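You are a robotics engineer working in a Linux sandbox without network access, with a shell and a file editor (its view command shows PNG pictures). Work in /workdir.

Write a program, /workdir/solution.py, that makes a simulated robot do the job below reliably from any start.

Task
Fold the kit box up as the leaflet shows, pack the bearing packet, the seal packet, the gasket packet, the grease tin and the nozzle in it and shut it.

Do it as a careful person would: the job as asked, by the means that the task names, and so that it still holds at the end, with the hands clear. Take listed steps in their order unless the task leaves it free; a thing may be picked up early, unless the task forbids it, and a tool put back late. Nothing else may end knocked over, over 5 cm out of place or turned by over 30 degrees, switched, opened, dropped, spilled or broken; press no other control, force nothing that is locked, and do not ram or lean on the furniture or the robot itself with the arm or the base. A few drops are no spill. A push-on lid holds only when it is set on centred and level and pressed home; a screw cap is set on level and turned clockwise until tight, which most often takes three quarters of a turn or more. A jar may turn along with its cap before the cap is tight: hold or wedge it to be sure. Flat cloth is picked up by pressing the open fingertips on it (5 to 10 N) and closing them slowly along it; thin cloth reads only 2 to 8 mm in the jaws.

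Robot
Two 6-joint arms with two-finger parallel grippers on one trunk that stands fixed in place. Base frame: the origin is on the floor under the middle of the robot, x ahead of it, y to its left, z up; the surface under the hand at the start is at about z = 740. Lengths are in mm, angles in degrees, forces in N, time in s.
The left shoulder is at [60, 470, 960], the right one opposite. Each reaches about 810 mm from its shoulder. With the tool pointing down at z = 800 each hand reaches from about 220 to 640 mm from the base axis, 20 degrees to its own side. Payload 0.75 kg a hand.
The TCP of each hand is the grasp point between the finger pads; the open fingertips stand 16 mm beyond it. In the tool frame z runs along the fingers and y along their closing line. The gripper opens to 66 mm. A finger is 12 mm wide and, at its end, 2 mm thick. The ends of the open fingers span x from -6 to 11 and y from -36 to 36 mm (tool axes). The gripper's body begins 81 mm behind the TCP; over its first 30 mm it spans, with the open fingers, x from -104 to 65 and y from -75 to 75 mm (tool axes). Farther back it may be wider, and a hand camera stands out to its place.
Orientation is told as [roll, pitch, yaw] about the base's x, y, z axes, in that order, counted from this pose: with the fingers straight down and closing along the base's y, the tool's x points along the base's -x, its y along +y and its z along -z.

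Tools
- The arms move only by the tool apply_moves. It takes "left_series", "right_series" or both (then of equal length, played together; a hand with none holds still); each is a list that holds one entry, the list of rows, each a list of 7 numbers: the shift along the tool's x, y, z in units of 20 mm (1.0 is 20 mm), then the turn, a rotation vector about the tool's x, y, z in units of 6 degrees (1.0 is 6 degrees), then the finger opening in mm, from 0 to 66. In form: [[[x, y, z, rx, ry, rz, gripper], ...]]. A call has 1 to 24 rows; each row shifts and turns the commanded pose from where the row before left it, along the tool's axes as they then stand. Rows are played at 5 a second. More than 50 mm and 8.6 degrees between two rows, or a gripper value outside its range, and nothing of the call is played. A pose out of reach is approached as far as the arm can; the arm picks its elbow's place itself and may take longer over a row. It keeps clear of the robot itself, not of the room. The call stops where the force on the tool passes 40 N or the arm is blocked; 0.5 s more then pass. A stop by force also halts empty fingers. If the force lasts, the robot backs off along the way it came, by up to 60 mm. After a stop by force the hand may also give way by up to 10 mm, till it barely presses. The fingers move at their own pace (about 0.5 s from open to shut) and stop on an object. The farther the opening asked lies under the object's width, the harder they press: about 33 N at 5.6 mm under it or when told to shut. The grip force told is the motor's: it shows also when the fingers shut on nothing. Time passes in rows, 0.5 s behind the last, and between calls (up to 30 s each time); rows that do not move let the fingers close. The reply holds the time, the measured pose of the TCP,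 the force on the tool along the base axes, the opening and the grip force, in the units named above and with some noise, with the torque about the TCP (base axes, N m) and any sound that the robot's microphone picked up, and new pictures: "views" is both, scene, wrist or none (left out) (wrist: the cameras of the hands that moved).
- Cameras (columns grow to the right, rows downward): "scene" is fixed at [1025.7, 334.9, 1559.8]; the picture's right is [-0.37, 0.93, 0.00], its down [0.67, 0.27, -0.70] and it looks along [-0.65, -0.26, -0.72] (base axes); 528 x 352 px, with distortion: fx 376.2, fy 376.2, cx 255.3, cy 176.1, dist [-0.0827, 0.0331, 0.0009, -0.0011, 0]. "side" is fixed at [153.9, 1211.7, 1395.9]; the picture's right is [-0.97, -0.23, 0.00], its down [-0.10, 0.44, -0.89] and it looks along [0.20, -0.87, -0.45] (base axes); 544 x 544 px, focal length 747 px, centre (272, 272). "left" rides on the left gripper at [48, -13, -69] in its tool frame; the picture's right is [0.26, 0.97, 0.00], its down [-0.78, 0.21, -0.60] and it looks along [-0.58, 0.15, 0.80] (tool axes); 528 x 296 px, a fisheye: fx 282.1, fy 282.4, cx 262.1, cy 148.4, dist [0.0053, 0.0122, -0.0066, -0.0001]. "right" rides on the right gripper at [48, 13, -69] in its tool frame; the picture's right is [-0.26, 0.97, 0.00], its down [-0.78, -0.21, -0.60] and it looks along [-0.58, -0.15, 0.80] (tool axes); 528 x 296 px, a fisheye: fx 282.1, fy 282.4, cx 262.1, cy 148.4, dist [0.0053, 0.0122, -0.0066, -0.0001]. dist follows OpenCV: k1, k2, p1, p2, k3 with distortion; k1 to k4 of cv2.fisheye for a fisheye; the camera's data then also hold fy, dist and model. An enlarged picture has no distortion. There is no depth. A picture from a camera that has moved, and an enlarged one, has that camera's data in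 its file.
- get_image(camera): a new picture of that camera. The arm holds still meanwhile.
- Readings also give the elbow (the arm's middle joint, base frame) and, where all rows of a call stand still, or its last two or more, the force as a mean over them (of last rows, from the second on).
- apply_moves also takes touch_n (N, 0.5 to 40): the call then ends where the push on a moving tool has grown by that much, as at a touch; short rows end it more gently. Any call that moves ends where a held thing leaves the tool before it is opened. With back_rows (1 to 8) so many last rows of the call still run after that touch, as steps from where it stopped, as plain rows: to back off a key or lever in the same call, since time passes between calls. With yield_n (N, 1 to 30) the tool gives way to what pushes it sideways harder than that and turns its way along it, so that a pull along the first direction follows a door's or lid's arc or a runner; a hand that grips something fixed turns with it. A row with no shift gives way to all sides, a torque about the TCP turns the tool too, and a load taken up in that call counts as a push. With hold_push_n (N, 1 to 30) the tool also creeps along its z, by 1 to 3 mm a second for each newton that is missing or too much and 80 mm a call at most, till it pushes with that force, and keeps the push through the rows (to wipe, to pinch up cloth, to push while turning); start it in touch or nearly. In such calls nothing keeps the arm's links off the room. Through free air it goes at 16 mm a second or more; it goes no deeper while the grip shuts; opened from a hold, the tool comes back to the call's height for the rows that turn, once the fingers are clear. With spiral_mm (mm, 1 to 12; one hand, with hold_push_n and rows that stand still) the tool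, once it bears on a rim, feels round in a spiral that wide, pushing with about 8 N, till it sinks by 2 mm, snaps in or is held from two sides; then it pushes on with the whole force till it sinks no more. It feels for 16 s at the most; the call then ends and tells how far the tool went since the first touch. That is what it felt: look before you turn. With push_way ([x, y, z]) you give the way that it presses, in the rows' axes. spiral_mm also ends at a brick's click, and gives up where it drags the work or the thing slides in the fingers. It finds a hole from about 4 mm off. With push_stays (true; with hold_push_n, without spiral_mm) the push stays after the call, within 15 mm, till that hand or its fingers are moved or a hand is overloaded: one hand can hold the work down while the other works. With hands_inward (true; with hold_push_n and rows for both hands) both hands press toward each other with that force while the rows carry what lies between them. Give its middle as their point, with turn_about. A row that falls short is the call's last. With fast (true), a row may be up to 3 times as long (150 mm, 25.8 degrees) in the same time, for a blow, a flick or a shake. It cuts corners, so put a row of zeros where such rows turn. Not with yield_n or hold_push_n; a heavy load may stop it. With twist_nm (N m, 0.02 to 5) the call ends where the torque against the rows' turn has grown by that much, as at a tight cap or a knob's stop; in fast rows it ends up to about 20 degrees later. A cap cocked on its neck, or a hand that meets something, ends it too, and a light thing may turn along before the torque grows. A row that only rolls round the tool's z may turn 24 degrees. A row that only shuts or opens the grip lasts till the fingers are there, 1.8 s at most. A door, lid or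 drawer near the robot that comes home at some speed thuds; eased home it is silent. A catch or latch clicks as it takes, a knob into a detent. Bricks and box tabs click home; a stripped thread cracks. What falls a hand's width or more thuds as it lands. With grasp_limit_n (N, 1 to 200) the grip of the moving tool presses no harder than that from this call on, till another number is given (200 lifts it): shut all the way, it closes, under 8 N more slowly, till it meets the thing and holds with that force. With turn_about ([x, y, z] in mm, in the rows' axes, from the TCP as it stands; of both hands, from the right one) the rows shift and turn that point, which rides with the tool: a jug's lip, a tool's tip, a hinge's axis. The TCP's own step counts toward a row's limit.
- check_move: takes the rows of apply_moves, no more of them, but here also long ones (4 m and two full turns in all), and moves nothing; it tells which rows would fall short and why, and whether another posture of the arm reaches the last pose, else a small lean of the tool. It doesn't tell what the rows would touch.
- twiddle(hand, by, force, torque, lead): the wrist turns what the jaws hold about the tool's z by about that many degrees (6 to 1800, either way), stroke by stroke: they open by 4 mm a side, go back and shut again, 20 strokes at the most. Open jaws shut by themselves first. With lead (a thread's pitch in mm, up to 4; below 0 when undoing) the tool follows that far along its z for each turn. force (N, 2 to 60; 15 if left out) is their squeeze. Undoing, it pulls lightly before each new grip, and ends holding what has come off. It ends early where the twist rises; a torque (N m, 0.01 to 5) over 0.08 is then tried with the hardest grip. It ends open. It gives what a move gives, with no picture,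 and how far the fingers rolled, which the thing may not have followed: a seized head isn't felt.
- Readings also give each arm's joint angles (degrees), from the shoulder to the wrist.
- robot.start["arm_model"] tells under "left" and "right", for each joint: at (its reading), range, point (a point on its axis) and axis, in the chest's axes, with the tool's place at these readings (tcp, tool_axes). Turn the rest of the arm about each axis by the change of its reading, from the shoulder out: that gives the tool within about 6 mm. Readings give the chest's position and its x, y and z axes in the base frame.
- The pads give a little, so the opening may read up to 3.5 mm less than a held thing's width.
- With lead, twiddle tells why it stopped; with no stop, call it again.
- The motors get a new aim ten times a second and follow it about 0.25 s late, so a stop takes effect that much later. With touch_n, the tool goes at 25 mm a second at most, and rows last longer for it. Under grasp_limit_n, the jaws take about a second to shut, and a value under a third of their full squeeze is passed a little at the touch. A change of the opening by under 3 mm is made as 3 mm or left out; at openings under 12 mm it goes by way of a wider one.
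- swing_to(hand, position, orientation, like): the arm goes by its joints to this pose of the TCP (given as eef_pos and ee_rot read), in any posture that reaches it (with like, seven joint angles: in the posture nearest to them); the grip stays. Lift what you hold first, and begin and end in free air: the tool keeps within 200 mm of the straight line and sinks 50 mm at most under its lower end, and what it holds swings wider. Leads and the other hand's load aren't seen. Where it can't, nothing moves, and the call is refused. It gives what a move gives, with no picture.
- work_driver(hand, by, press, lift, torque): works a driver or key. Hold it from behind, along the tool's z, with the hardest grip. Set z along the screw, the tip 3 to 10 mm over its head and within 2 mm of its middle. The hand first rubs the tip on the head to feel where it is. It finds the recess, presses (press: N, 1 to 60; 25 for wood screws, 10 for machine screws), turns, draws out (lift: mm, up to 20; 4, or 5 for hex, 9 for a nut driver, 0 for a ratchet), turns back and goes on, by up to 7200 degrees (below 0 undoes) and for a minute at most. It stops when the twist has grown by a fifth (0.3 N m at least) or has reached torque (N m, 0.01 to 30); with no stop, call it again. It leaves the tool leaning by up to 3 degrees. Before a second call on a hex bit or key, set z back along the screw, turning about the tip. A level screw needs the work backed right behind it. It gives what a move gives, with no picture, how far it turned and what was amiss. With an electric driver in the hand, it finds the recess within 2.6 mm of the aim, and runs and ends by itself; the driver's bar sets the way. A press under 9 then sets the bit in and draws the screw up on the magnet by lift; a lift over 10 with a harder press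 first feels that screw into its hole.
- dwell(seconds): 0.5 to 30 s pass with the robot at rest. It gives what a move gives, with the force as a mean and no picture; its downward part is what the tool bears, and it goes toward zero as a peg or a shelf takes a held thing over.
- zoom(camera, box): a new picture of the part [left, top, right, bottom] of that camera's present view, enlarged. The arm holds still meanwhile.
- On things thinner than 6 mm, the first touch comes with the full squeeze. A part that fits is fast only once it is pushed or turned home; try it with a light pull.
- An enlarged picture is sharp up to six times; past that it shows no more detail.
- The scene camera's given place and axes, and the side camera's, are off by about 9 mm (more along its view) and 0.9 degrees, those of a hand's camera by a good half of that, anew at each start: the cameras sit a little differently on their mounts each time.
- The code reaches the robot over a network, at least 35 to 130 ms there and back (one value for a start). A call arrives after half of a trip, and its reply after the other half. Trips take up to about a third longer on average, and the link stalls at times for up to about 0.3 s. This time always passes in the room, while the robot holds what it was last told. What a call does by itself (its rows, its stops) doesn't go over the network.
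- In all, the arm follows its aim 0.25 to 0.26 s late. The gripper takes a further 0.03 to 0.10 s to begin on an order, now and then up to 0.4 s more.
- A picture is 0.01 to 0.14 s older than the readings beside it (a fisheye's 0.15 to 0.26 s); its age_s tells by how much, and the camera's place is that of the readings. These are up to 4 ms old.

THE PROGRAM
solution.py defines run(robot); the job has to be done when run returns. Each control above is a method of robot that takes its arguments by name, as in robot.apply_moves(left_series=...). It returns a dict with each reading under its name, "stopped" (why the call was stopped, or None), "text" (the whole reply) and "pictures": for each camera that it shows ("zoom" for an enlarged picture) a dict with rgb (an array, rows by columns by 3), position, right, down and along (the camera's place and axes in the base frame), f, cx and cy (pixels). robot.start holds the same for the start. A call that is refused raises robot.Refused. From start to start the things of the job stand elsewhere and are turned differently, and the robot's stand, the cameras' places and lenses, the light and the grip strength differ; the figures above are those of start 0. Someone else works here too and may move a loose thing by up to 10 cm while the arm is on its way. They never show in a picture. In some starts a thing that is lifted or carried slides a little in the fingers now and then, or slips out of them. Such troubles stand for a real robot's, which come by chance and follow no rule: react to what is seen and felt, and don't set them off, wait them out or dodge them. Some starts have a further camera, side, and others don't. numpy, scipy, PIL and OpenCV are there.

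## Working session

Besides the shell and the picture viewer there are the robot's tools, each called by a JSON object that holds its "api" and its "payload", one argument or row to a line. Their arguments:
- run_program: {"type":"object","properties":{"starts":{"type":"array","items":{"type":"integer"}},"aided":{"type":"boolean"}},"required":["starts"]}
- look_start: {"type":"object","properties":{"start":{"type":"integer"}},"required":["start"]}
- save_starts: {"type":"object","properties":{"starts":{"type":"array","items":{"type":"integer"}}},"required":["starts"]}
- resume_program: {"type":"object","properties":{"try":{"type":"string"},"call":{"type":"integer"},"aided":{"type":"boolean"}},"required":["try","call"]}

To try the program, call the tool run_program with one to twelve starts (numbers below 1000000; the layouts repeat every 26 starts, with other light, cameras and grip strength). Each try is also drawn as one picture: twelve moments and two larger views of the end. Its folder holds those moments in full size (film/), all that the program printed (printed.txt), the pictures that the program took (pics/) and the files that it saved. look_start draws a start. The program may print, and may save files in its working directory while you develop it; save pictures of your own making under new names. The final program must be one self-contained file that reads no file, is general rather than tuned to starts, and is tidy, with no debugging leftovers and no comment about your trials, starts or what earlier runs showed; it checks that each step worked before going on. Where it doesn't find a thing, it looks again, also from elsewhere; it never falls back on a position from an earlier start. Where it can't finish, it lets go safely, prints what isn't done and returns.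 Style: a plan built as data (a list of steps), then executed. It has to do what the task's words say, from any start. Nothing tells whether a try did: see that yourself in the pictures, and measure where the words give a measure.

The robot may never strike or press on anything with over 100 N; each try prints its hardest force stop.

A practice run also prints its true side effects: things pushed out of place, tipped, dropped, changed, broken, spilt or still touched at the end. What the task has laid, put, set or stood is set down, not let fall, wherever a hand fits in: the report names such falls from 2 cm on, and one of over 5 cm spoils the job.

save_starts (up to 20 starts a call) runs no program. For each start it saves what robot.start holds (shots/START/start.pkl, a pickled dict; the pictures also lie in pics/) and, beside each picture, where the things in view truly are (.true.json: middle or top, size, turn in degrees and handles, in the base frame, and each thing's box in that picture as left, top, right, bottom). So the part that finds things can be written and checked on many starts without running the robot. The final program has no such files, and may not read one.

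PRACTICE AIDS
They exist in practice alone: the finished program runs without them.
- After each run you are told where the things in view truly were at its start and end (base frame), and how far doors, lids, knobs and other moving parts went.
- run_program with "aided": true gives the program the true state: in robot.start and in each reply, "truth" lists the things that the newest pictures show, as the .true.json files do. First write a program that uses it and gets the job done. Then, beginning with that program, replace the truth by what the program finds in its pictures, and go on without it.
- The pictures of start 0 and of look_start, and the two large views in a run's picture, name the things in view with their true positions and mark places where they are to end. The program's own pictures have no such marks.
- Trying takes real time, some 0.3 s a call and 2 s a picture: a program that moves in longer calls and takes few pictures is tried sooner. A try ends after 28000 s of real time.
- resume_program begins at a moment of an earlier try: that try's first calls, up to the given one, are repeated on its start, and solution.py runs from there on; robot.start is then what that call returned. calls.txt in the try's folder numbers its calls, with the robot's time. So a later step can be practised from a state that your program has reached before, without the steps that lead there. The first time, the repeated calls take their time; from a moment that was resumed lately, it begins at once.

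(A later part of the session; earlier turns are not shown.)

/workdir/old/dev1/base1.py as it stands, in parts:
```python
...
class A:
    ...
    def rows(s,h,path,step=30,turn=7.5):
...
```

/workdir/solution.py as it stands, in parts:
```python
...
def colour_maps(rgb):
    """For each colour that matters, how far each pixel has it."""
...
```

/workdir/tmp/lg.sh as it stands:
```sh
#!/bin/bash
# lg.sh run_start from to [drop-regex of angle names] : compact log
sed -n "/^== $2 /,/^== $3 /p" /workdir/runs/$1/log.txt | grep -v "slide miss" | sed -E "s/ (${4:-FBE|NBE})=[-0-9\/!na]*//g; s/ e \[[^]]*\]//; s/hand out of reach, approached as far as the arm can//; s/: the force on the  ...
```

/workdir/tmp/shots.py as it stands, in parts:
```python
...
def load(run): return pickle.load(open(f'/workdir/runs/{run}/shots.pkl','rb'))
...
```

```bash
cd /workdir; F='FBE|NBE|FFE|NFE|FW|WT|IW'; echo "#### 6"; tmp/lg.sh 063_start6 15 16 "$F" | cut -c1-170; tmp/lg.sh 063_start6 24 25 "$F"; echo "#### 11"; tmp/lg.sh 063_start11 15 19 "FFE|NFE" | grep -v "lift\|fold [0-9]"| cut -c1-170; tmp/lg.sh 063_start11 24 25 "FFE|NFE"
```

```text
#### 6
== 15 @681 1909s crease the lid flap
 REFUSED 682 swing_to it found no way there; nothing moved
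 !! 683 left : row 1 (row 1: the arm would meet the other arm; short by 12.0 
 REFUSED 684 swing_to it found no way there; nothing moved
 !! 685 right : row 1 (row 1: the arm would meet the other arm; short by 40.0
 !! 686 right : row 1 (row 1: the arm would meet the other arm; short by 22.0
 !! 687 right : row 1 (row 1: the arm would meet the other arm; short by 10.0
TROUBLE 687 crease the lid flap - the right hand can't reach [405. 88. 759.] ['raise_flap:1347', 'lift:1316', 'leave:1289', 'move:343']
 REFUSED 688 swing_to it found no way there; nothing moved
 !! 689 left : row 1 (row 1: the arm would meet the other arm; short by 12.0 
 !! 690 right : row 1 (row 1: the arm would meet the other arm; short by 8.0 
 !! 691 right : row 1 (row 1: the arm would meet the other arm; short by 16.0
 REFUSED 692 swing_to it found no way there; nothing moved
 !! 693 right : row 2 (row 2: the arm would meet the other arm; short by 44.0
 REFUSED 694 swing_to it found no way there; nothing moved
 !! 695 right : row 1 (row 1: the arm would meet the other arm; short by 12.0
 REFUSED 696 swing_to it found no way there; nothing moved
 !! 697 left : row 2 (row 2: the arm would meet the other arm; short by 31.0 
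 REFUSED 699 swing_to it found no way there; nothing moved
 !! 700 left : row 1 (row 1: the arm would meet the other arm; short by 20.0 
701 look l [399 -12 -1] 0.98 FL=14/nan
 REFUSED 702 swing_to it found no way there; nothing moved
 !! 703 right : row 2 (row 2: the arm would meet the other arm; short by 38.0
 REFUSED 704 swing_to it found no way there; nothing moved
 !! 705 left : row 1 (row 1: the arm would meet the other arm; short by 17.0 
 REFUSED 706 swing_to it found no way there; nothing moved
 !! 707 right : row 1 (row 1: the arm would meet the other arm; short by 28.0
 !! 708 left : row 1 (row 1: the arm would meet the other arm; short by 4.0 m right hand out of reach, approached as far as the arm can: row 1 (row 1: the arm w
 !! 709 stopped in row 2 (left hand): the arm was blocked (hand on the other arm)
TROUBLE 709 crease the lid flap - stopped in row 2 (left hand): the arm was blocked (hand on the other arm)
 REFUSED 710 swing_to it found no way there; nothing moved
 !! 711 stopped in row 7 (left hand) 40 N 
720 look l [400 -13 -1] 0.97 
734 look r [396 2 0] 0.95 
 lift 0 11 20 caught 60.0 end 47.0 9.2
750 look r [397 1 0] 0.95 FL=36/36
 fold 31 126 end 19.5 0.0
767 look r [398 2 -1] 0.95 FL=73/73
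== 16 @768 2078s crease the near wing
== 24 @1107 2809s shut the lid
1115 ~ half [398 -2 -1] Fw=90 LID=55 FL=65 Nw=90 | l [24 78 51] e[2 -2 0] w0.0 g25.6 r [-23 19 120] e[1 -2 -2] w0.0 g25.8
1119 ~ tucked [398 -4 -1] Fw=90 LID=76 FL=91 Nw=90 | l [28 70 78] e[6 5 -1] w0.0 g26.4 r [-24 39 92] e[0 1 -2] w0.0 g25.8
1121 ~ entered [399 -3 -2] Fw=90 LID=75 FL=95 Nw=90 | l [24 75 58] e[4 5 -2] w0.0 g25.7 r [-24 46 83] e[1 3 11] w0.0 g25.9
1126 ~ home [404 7 -3] LID=80 FL=88 NS=90 Nw=90 | l [12 116 89] e[0 2 -3] w0.0 g25.8 r [-24 43 82] e[6 7 31] w0.0 g25.6
1134 look l [410 12 -3] 0.76 BW=99/48! LID=80/44!
 lid 0.13 3.0
1140 look r [409 12 -2] 0.76 BW=47/48 LID=46/44
1152 ~ half [411 19 -3] Fw=90 LID=63 FL=73 Nw=90 | l [20 70 50] e[3 0 -1] w0.0 g0.0 r [-26 19 106] e[1 -2 -2] w0.0 g0.1
1156 ~ tucked [409 6 -6] LID=76 FL=86 NS=90 Nw=90 | l [17 71 80] e[2 3 1] w0.0 g0.1 r [-28 38 92] e[0 0 -2] w0.0 g0.4
1158 ~ entered [410 7 -7] LID=74 FL=92 NS=90 Nw=90 | l [15 78 59] e[2 5 -1] w0.0 g0.0 r [-28 46 84] e[2 3 12] w0.0 g0.9
1163 ~ home [416 18 -7] LID=80 FL=85 NS=90 Nw=90 | l [1 114 91] e[-3 0 -1] w0.0 g0.1 r [-28 42 83] e[7 8 32] w0.0 g0.0
1171 look l [421 23 -7] 0.75 BW=48/49 LID=46/46
 lid 0.08 2.0
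1177 look r [421 22 -6] 0.73 BW=48/49 LID=48/46
1189 ~ half [427 45 -10] Fw=90 LID=61 FL=70 Nw=90 | l [20 62 48] e[7 7 -3] w0.0 g0.1 r [-28 2 105] e[1 -2 -2] w0.0 g0.1
1193 ~ tucked [430 45 -14] Fw=90 LID=67 FL=132 Nw=90 | l [8 45 75] e[1 6 -4] w0.0 g0.0 r [-27 7 97] e[6 1 3] w0.0 g0.1
1195 ~ entered [429 46 -13] LID=77 FL=129 NS=90 Nw=90 | l [8 51 54] e[-1 7 -6] w0.0 g0.1 r [-28 15 79] e[5 3 7] w0.0 g0.0
1200 ~ home [431 52 -13] LID=80 FL=88 NS=90 Nw=90 | l [1 92 89] e[-1 2 -3] w0.2 g0.1 r [-29 14 75] e[5 6 24] w0.0 g0.0
1208 look l [435 55 -13] 0.82 BW=48/50 LID=49/46
 lid 0.04 -5.0
1214 look r [434 55 -12] 0.74 BW=48/50 LID=49/46
TROUBLE 1214 shut the lid - the lid isn't shut []
1221 look l [435 55 -12] 0.81 
1226 look l [435 55 -13] 0.75 BW=45/50 LID=51/46
 lid 0.06 1.0
1232 look r [434 55 -12] 0.74 BW=48/50 LID=49/46
1244 ~ half [466 124 -26] BW=91 FS=89 LID=35 | l [10 29 49] e[9 25 -2] w0.0 g0.1 r [-26 -65 95] e[4 -10 -13] w0.0 g26.5
1248 ~ tucked [479 136 -22] BW=69 FS=89 Fw=90 LID=58 FL=75 Nw=90 | l [0 -18 77] e[3 10 -2] w0.0 g0.1 r [-42 -64 95] e[0 -2 1] w0.0 g25.3
1250 ~ entered [478 138 -21] Fw=89 LID=59 FL=93 NS=90 Nw=90 | l [-1 -9 54] e[1 15 -6] w0.0 g0.0 r [-42 -53 92] e[1 4 20] w0.0 g25.9
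TROUBLE 1251 shut the lid - the flap doesn't go in []
1260 look l [478 139 -21] 0.74 BW=49/52 LID=51/48 FL=73/62!
1265 look l [479 140 -21] 0.86 BW=49/52 LID=50/48 FL=73/62!
 lid 0.13 -5.0
1271 look r [476 140 -20] 0.75 BW=50/52 LID=49/48 FL=73/62!
TROUBLE 1281 shut the lid - the right hand can't reach [463. 168. 862.] ['lower_lid:1765', 'move:343']
1292 look l [479 140 -21] 0.82 BW=49/51 LID=49/46 FL=73/62!
1297 look l [479 140 -21] 0.81 BW=49/51 LID=49/46 FL=73/62!
 lid 0.12 -5.0
1303 look r [477 139 -20] 0.75 BW=51/51 LID=47/46 FL=73/62!
TROUBLE 1313 shut the lid - the right hand can't reach [464. 166. 862.] ['lower_lid:1765', 'move:343']
END @1319 3481s cpu 178
#### 11
== 15 @640 1773s crease the lid flap
 !! 650 stopped in row 4 (right hand): the held thing left the tool
659 look r [402 9 0] 0.94 FL=33/32
673 look r [402 8 -1] 0.95 FL=67/66
== 16 @674 1868s crease the near wing
692 look r [408 16 3] 0.97 Nw=30/31
708 look r [395 -1 1] 0.93 
725 look r [397 -1 0] 0.95 Nw=84/83
742 look r [398 -2 1] 0.95 Nw=94/93
== 17 @743 2037s crease the far wing
 !! 750 stopped in row 14 (right hand) 49 N 
759 look r [397 -1 -1] 0.96 Fw=31/29
774 look r [392 -1 -2] 0.95 Fw=64/62
788 look r [391 -1 -4] 0.95 Fw=86/86
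== 18 @789 2162s fold the back wall up
810 look r [397 2 -2] 0.95 
 pinch 2.3 13.4
828 look r [398 1 -3] 0.86 BW=19/20 LID=1/nan FL=67/52!
833 ~ broken [396 2 -3] FBE=90 FS=89 FW=89 IW=97 LID=27 FL=62 Nw=90 WT=82 | l [43 26 5] e[-2 -1 2] w0.0 g26.0 r [-26 -23 164] e[-3 3 3] w0.0 g16.9
842 look r [395 2 -3] 0.85 BW=37/38 LID=10/9
== 19 @843 2314s pack the bearing packet
== 24 @999 2577s shut the lid
1007 ~ half [396 2 -3] Fw=86 FW=91 IW=97 LID=53 FL=62 Nw=90 WT=82 | l [22 75 52] e[1 -3 1] w0.0 g0.0 r [-22 19 125] e[2 0 3] w0.0 g25.8
1011 ~ tucked [397 -2 -4] Fw=87 FW=89 IW=97 LID=74 FL=89 Nw=90 WT=82 | l [23 70 78] e[5 3 -1] w0.3 g0.1 r [-25 39 97] e[1 1 3] w0.0 g26.0
1013 ~ entered [397 -2 -4] Fw=87 FW=89 IW=97 LID=74 FL=92 Nw=90 WT=82 | l [21 75 58] e[3 3 -2] w0.0 g0.0 r [-25 48 85] e[2 3 13] w0.0 g25.7
1018 ~ home [402 9 -4] FW=89 IW=96 LID=77 FL=87 NS=89 Nw=90 WT=83 | l [11 115 91] e[-1 1 -1] w0.3 g0.1 r [-24 46 85] e[7 10 34] w0.0 g25.5
1026 look l [412 20 -5] 0.85 BW=46/48 LID=45/44
 lid 0.11 10.0
1032 look r [408 18 -4] 0.75 BW=46/48 LID=46/44
1041 ~ half [409 18 -5] Fw=87 FW=91 IW=96 LID=63 FL=66 Nw=90 WT=84 | l [19 75 52] e[2 -2 1] w0.0 g0.1 r [-26 28 110] e[1 0 2] w0.0 g0.1
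1045 ~ tucked [409 14 -6] Fw=87 FW=89 IW=96 LID=74 FL=87 Nw=90 WT=83 | l [20 70 78] e[4 4 -1] w0.7 g0.0 r [-27 38 97] e[1 1 3] w0.0 g0.0
1047 ~ entered [409 13 -6] FW=89 IW=96 LID=74 FL=91 NS=89 Nw=90 WT=83 | l [18 76 59] e[2 3 -2] w0.7 g0.0 r [-28 48 85] e[1 3 13] w0.0 g0.8
1052 ~ home [414 23 -6] FW=89 IW=96 LID=80 FL=84 NS=89 Nw=90 WT=83 | l [9 116 91] e[-1 1 -1] w0.7 g0.2 r [-27 44 84] e[5 7 33] w0.0 g0.1
1060 look l [424 32 -7] 0.85 BW=48/49 LID=46/45
 lid 0.08 11.0
1068 look r [421 33 -6] 0.81 WIDE BW=47/49 LID=48/45
1077 ~ half [439 99 -32] BW=92 FW=91 IW=92 LID=44 FL=74 NBE=116 WT=87 | l [20 83 49] e[16 70 -2] w0.0 g2.6 r [-24 -60 108] e[-9 -9 1] w0.0 g0.0
1081 ~ tucked [405 78 -39] FS=89 Fw=87 FW=90 IW=93 LID=64 FL=81 WT=86 | l [19 64 67] e[-5 27 -12] w0.0 g0.9 r [11 -8 100] e[10 2 6] w0.0 g0.1
1083 ~ entered [399 77 -39] FS=89 Fw=87 FW=91 IW=93 LID=67 FL=95 WT=86 | l [23 70 52] e[-3 23 -8] w0.0 g0.4 r [12 5 87] e[10 5 15] w0.7 g0.8
TROUBLE 1084 shut the lid - the flap doesn't go in []
1095 look l [264 168 -27] 0.05 WIDE BW=-11/41! LID=3/35! FL=67/58!
TROUBLE 1095 shut the lid - the box can't be made out []
1104 look l [266 168 -29] 0.04 WIDE BW=-7/41! LID=-1/43!
TROUBLE 1104 shut the lid - the box can't be made out []
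1113 look l [262 164 -27] 0.05 WIDE BW=-3/41! LID=-5/44!
TROUBLE 1113 shut the lid - the box can't be made out []
END @1115 3064s cpu 186
```

```bash
cd /workdir; F='FBE|NBE|FFE|NFE|FW|WT|IW'; for s in 3 4 12 13; do echo "#### $s"; tmp/lg.sh 063_start$s 24 25 "$F" | grep -v "^=="; done; echo "#### 9"; tmp/lg.sh 063_start9 19 25 "$F"
```

```text
#### 3
1149 ~ half [398 -1 -4] Fw=88 LID=54 FL=62 Nw=87 | l [24 75 52] e[1 -2 1] w0.0 g25.7 r [-21 18 123] e[1 -2 1] w0.3 g0.0
1153 ~ tucked [399 -2 -5] Fw=88 LID=73 FL=95 Nw=87 | l [25 69 79] e[4 6 0] w0.0 g26.2 r [-22 37 95] e[2 1 1] w0.4 g0.2
1155 ~ entered [399 -2 -5] Fw=88 LID=75 FL=95 Nw=87 | l [23 74 59] e[3 5 -1] w0.0 g25.5 r [-22 45 83] e[2 3 11] w0.3 g0.0
1160 ~ home [404 8 -5] LID=80 FL=89 NS=89 Nw=87 | l [16 113 92] e[0 2 0] w0.0 g25.6 r [-22 41 81] e[7 7 31] w0.0 g0.0
1168 look l [410 16 -5] 0.76 BW=98/49! LID=80/44!
 lid 0.09 6.0
1174 look r [411 16 -4] 0.75 BW=46/49 LID=47/44
1185 ~ half [417 32 -7] Fw=88 LID=61 FL=73 Nw=87 | l [20 66 50] e[7 5 -1] w0.1 g0.1 r [-27 9 108] e[3 -1 1] w0.0 g0.0
1189 ~ tucked [417 28 -9] Fw=88 LID=72 FL=119 Nw=87 | l [15 56 78] e[4 6 -1] w0.4 g0.1 r [-29 20 97] e[3 0 3] w0.0 g0.2
1191 ~ entered [417 28 -9] LID=80 FL=116 NS=89 Nw=87 | l [13 61 58] e[2 6 -2] w0.4 g0.0 r [-28 28 78] e[3 2 6] w0.0 g0.1
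1196 ~ home [416 27 -9] LID=95 FL=85 NS=90 Nw=88 | l [6 112 92] e[-3 2 0] w0.6 g0.0 r [-31 26 46] e[0 -4 -5] w0.0 g0.2
1204 look l [416 24 -8] 0.97 BW=85/87 LID=94/95 FL=72/85!
 lid 0.81 -3.0
#### 4
1243 ~ half [400 1 -2] Fw=93 LID=54 FL=68 Nw=87 | l [24 78 51] e[2 -1 0] w0.0 g0.0 r [-19 20 123] e[4 -1 1] w0.0 g22.9
1247 ~ tucked [400 1 -2] Fw=93 LID=70 FL=98 Nw=87 | l [26 70 80] e[4 7 1] w0.2 g0.1 r [-19 36 96] e[5 1 2] w0.0 g23.1
1249 ~ entered [400 1 -2] LID=81 FL=94 NS=89 Nw=87 | l [23 73 58] e[2 4 -2] w0.2 g0.0 r [-19 43 75] e[5 1 3] w0.0 g22.6
1254 ~ home [400 0 -2] LID=95 FL=85 NS=90 Nw=88 | l [21 123 92] e[0 0 0] w0.5 g0.0 r [-21 43 46] e[2 -3 -4] w0.0 g23.1
1262 look l [401 0 -2] 0.98 BW=85/88 LID=94/95 FL=75/85!
 lid 0.82 -3.0
#### 12
1269 ~ half [399 -2 -4] Fw=87 LID=54 FL=66 Nw=87 | l [26 78 51] e[5 1 0] w0.0 g24.4 r [-22 18 123] e[2 -2 1] w0.0 g24.6
1273 ~ tucked [400 -5 -5] Fw=87 LID=72 FL=90 Nw=87 | l [25 70 82] e[6 5 3] w0.0 g25.2 r [-24 36 95] e[2 -1 1] w0.0 g25.0
1275 ~ entered [400 -4 -6] LID=74 FL=92 NS=89 Nw=87 | l [21 75 61] e[3 5 1] w0.0 g25.0 r [-24 44 84] e[3 2 12] w0.0 g25.2
1280 ~ home [405 6 -5] LID=80 FL=84 NS=89 Nw=87 | l [13 113 92] e[-1 1 0] w0.0 g25.1 r [-23 42 82] e[7 7 32] w0.0 g25.1
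1288 look l [411 12 -6] 0.82 BW=47/49 LID=46/44
 lid 0.06 9.0
1294 look r [410 11 -5] 0.87 BW=46/49 LID=47/44
1306 ~ half [410 12 -6] Fw=87 LID=62 FL=71 Nw=87 | l [24 76 51] e[5 0 0] w0.0 g23.9 r [-25 24 109] e[0 -3 2] w0.0 g25.1
1310 ~ tucked [411 7 -7] Fw=87 LID=74 FL=91 Nw=87 | l [22 69 80] e[6 4 1] w0.0 g24.0 r [-28 35 97] e[0 -1 3] w0.0 g25.2
1312 ~ entered [411 7 -7] LID=75 FL=95 NS=89 Nw=87 | l [19 74 59] e[3 3 -1] w0.0 g23.2 r [-28 45 83] e[0 2 11] w0.0 g25.6
1317 ~ home [416 16 -7] LID=80 FL=88 NS=89 Nw=87 | l [11 115 92] e[0 0 0] w0.0 g24.2 r [-28 42 81] e[4 5 31] w0.0 g24.8
1325 look l [419 21 -7] 0.85 BW=47/49 LID=48/45
 lid 0.05 4.0
1331 look r [418 20 -7] 0.86 BW=46/49 LID=48/45
1343 ~ half [419 20 -8] Fw=87 LID=63 FL=71 Nw=87 | l [21 76 51] e[3 0 0] w0.0 g25.0 r [-25 24 109] e[1 -4 2] w0.0 g0.1
1347 ~ tucked [419 20 -8] Fw=87 LID=74 FL=94 Nw=87 | l [24 67 80] e[5 6 1] w0.0 g25.5 r [-25 33 97] e[1 -1 3] w0.0 g0.0
1349 ~ entered [419 19 -8] LID=82 FL=91 NS=89 Nw=87 | l [20 71 59] e[2 4 -1] w0.0 g24.9 r [-26 39 77] e[0 -1 5] w0.0 g0.0
1354 ~ home [418 18 -8] LID=95 FL=85 NS=90 Nw=88 | l [19 125 93] e[0 3 1] w0.0 g25.4 r [-28 40 45] e[-3 -4 -6] w0.0 g0.1
1362 look l [417 15 -8] 0.98 BW=84/88 LID=94/95 FL=71/85!
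 lid 0.88 -3.0
#### 13
983 ~ half [391 -3 -5] Fw=86 LID=54 FL=64 Nw=90 | l [20 77 51] e[1 -1 0] w0.0 g0.1 r [-22 18 122] e[2 -2 0] w0.0 g0.0
987 ~ tucked [391 -5 -5] Fw=87 LID=74 FL=96 Nw=90 | l [23 69 78] e[4 4 -1] w0.0 g0.0 r [-23 38 95] e[2 1 1] w0.0 g0.2
989 ~ entered [391 -5 -5] LID=83 FL=91 NS=89 Nw=90 | l [19 73 57] e[-1 3 -3] w0.0 g0.2 r [-23 44 75] e[2 1 3] w0.0 g0.0
994 ~ home [391 -5 -5] LID=95 FL=85 NS=90 Nw=90 | l [16 125 89] e[-3 1 -3] w0.0 g0.0 r [-26 43 44] e[-1 -3 -6] w0.0 g0.1
1002 look l [393 -7 -5] 0.93 BW=86/88 LID=97/95 FL=72/85!
 lid 0.81 -3.0
#### 9
== 19 @779 2317s pack the bearing packet
782 see bear [513 330 27] 0.9 [-1 0]
784 see bear [515 330 24] 0.92 [1 0]
 down bearing packet [-2.1 0.2 0.2]
 took bearing packet 46.0 46.0 9.2 tilt 0
 carry 26 top 59 tilt 0
 set bearing packet [1.1 -3.1 4.3] 46.0 8.4
812 look l [385 1 -5] 0.73 WIDE
812 see bear [337 17 0] 0.68 [-1 0]
== 20 @813 2376s pack the seal packet
815 see seal [376 317 33] 0.95 [-2 1]
817 see seal [379 316 33] 0.96 [1 0]
 down seal packet [-3.2 -0. -1.9]
 took seal packet 40.0 39.3 7.1 tilt 0
 carry 22 top 59 tilt 0
 set seal packet [-1.2 -0.1 3. ] 39.3 7.7
841 look l [385 1 -4] 0.73 WIDE
841 see seal [403 22 87] 0.41 [14 -1]
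TROUBLE 841 pack the seal packet - the seal packet isn't in the box []
850 look l [384 1 -4] 0.75 WIDE
857 look l [385 2 -5] 0.72 WIDE
857 see seal [400 24 0] 0.44 [11 0]
859 see seal [391 25 84] 0.83 [2 1]
861 see seal [388 26 84] 0.87 [-1 2]
TROUBLE 861 pack the seal packet - the left hand can't reach [387. 22. 792.] ['take:1924', 'move:343']
870 look l [384 1 -4] 0.75 
877 look l [385 2 -5] 0.71 WIDE
877 see seal [402 24 87] 0.44 [13 0]
879 see seal [389 23 87] 0.95 [0 -1]
881 see seal [393 24 84] 0.81 [4 0]
 down seal packet [3.8 2.4 1.4]
 took seal packet 40.0 39.0 7.1 tilt 0
 carry 17 top 38 tilt 0
 set seal packet [-0.1 -0.4 0. ] 39.0 7.6
904 look l [358 3 -2] 0.73 
904 see seal [387 28 0] 0.39 [-2 3]
TROUBLE 904 pack the seal packet - the seal packet isn't in the box []
913 look l [359 4 -3] 0.74 WIDE
920 look l [358 4 -2] 0.67 WIDE
920 see seal [386 27 0] 0.43 [-3 2]
922 see seal [390 27 84] 0.94 [1 1]
924 see seal [388 22 87] 0.95 [-1 -4]
 down seal packet [-0.9 -0.5 0.1]
 took seal packet 40.0 39.3 7.4 tilt 1
 carry 4 top 38 tilt 1
 set seal packet [-0.4 -0.1 -0.3] 39.3 6.9
946 look l [358 6 -2] 0.7 WIDE
946 see seal [367 29 78] 0.4 [1 2]
TROUBLE 946 pack the seal packet - the seal packet isn't in the box []
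END @948 2642s cpu 129
```

```bash
cd /workdir; cat > tmp/t5.py <<'E'
import sys,pickle,importlib.util,numpy as np,cv2,os
os.chdir('/tmp/dry')
sp=importlib.util.spec_from_file_location('S','/workdir/solution.py');S=importlib.util.module_from_spec(sp);sp.loader.exec_module(S)
r=sys.argv[1];ns=list(map(int,sys.argv[2:]))
sh=pickle.load(open(f'/workdir/runs/{r}/shots.pkl','rb'));rows=[]
for i,e in enumerate(sh):
    if e[0]=='look' and e[1] in ns:
        pics=sh[i-e[2]:i];ims=[cv2.imdecode(p[3],1) for p in pics]
        ims+= [ims[0]*0]*(3-len(ims))
        rows.append(np.hstack(ims)[...,::-1])
        m=[S.colour_maps(im) for im in ims]
        rows.append(np.hstack([np.dstack([x['blue']*255,x['card']*120+x['yellow']*255,x['thing']*120]).astype('u1') for x in m]))
cv2.imwrite('/workdir/tmp/o.png',np.vstack(rows))
E
python3 tmp/t5.py 063_start9 841
```

```text
(no output)
```

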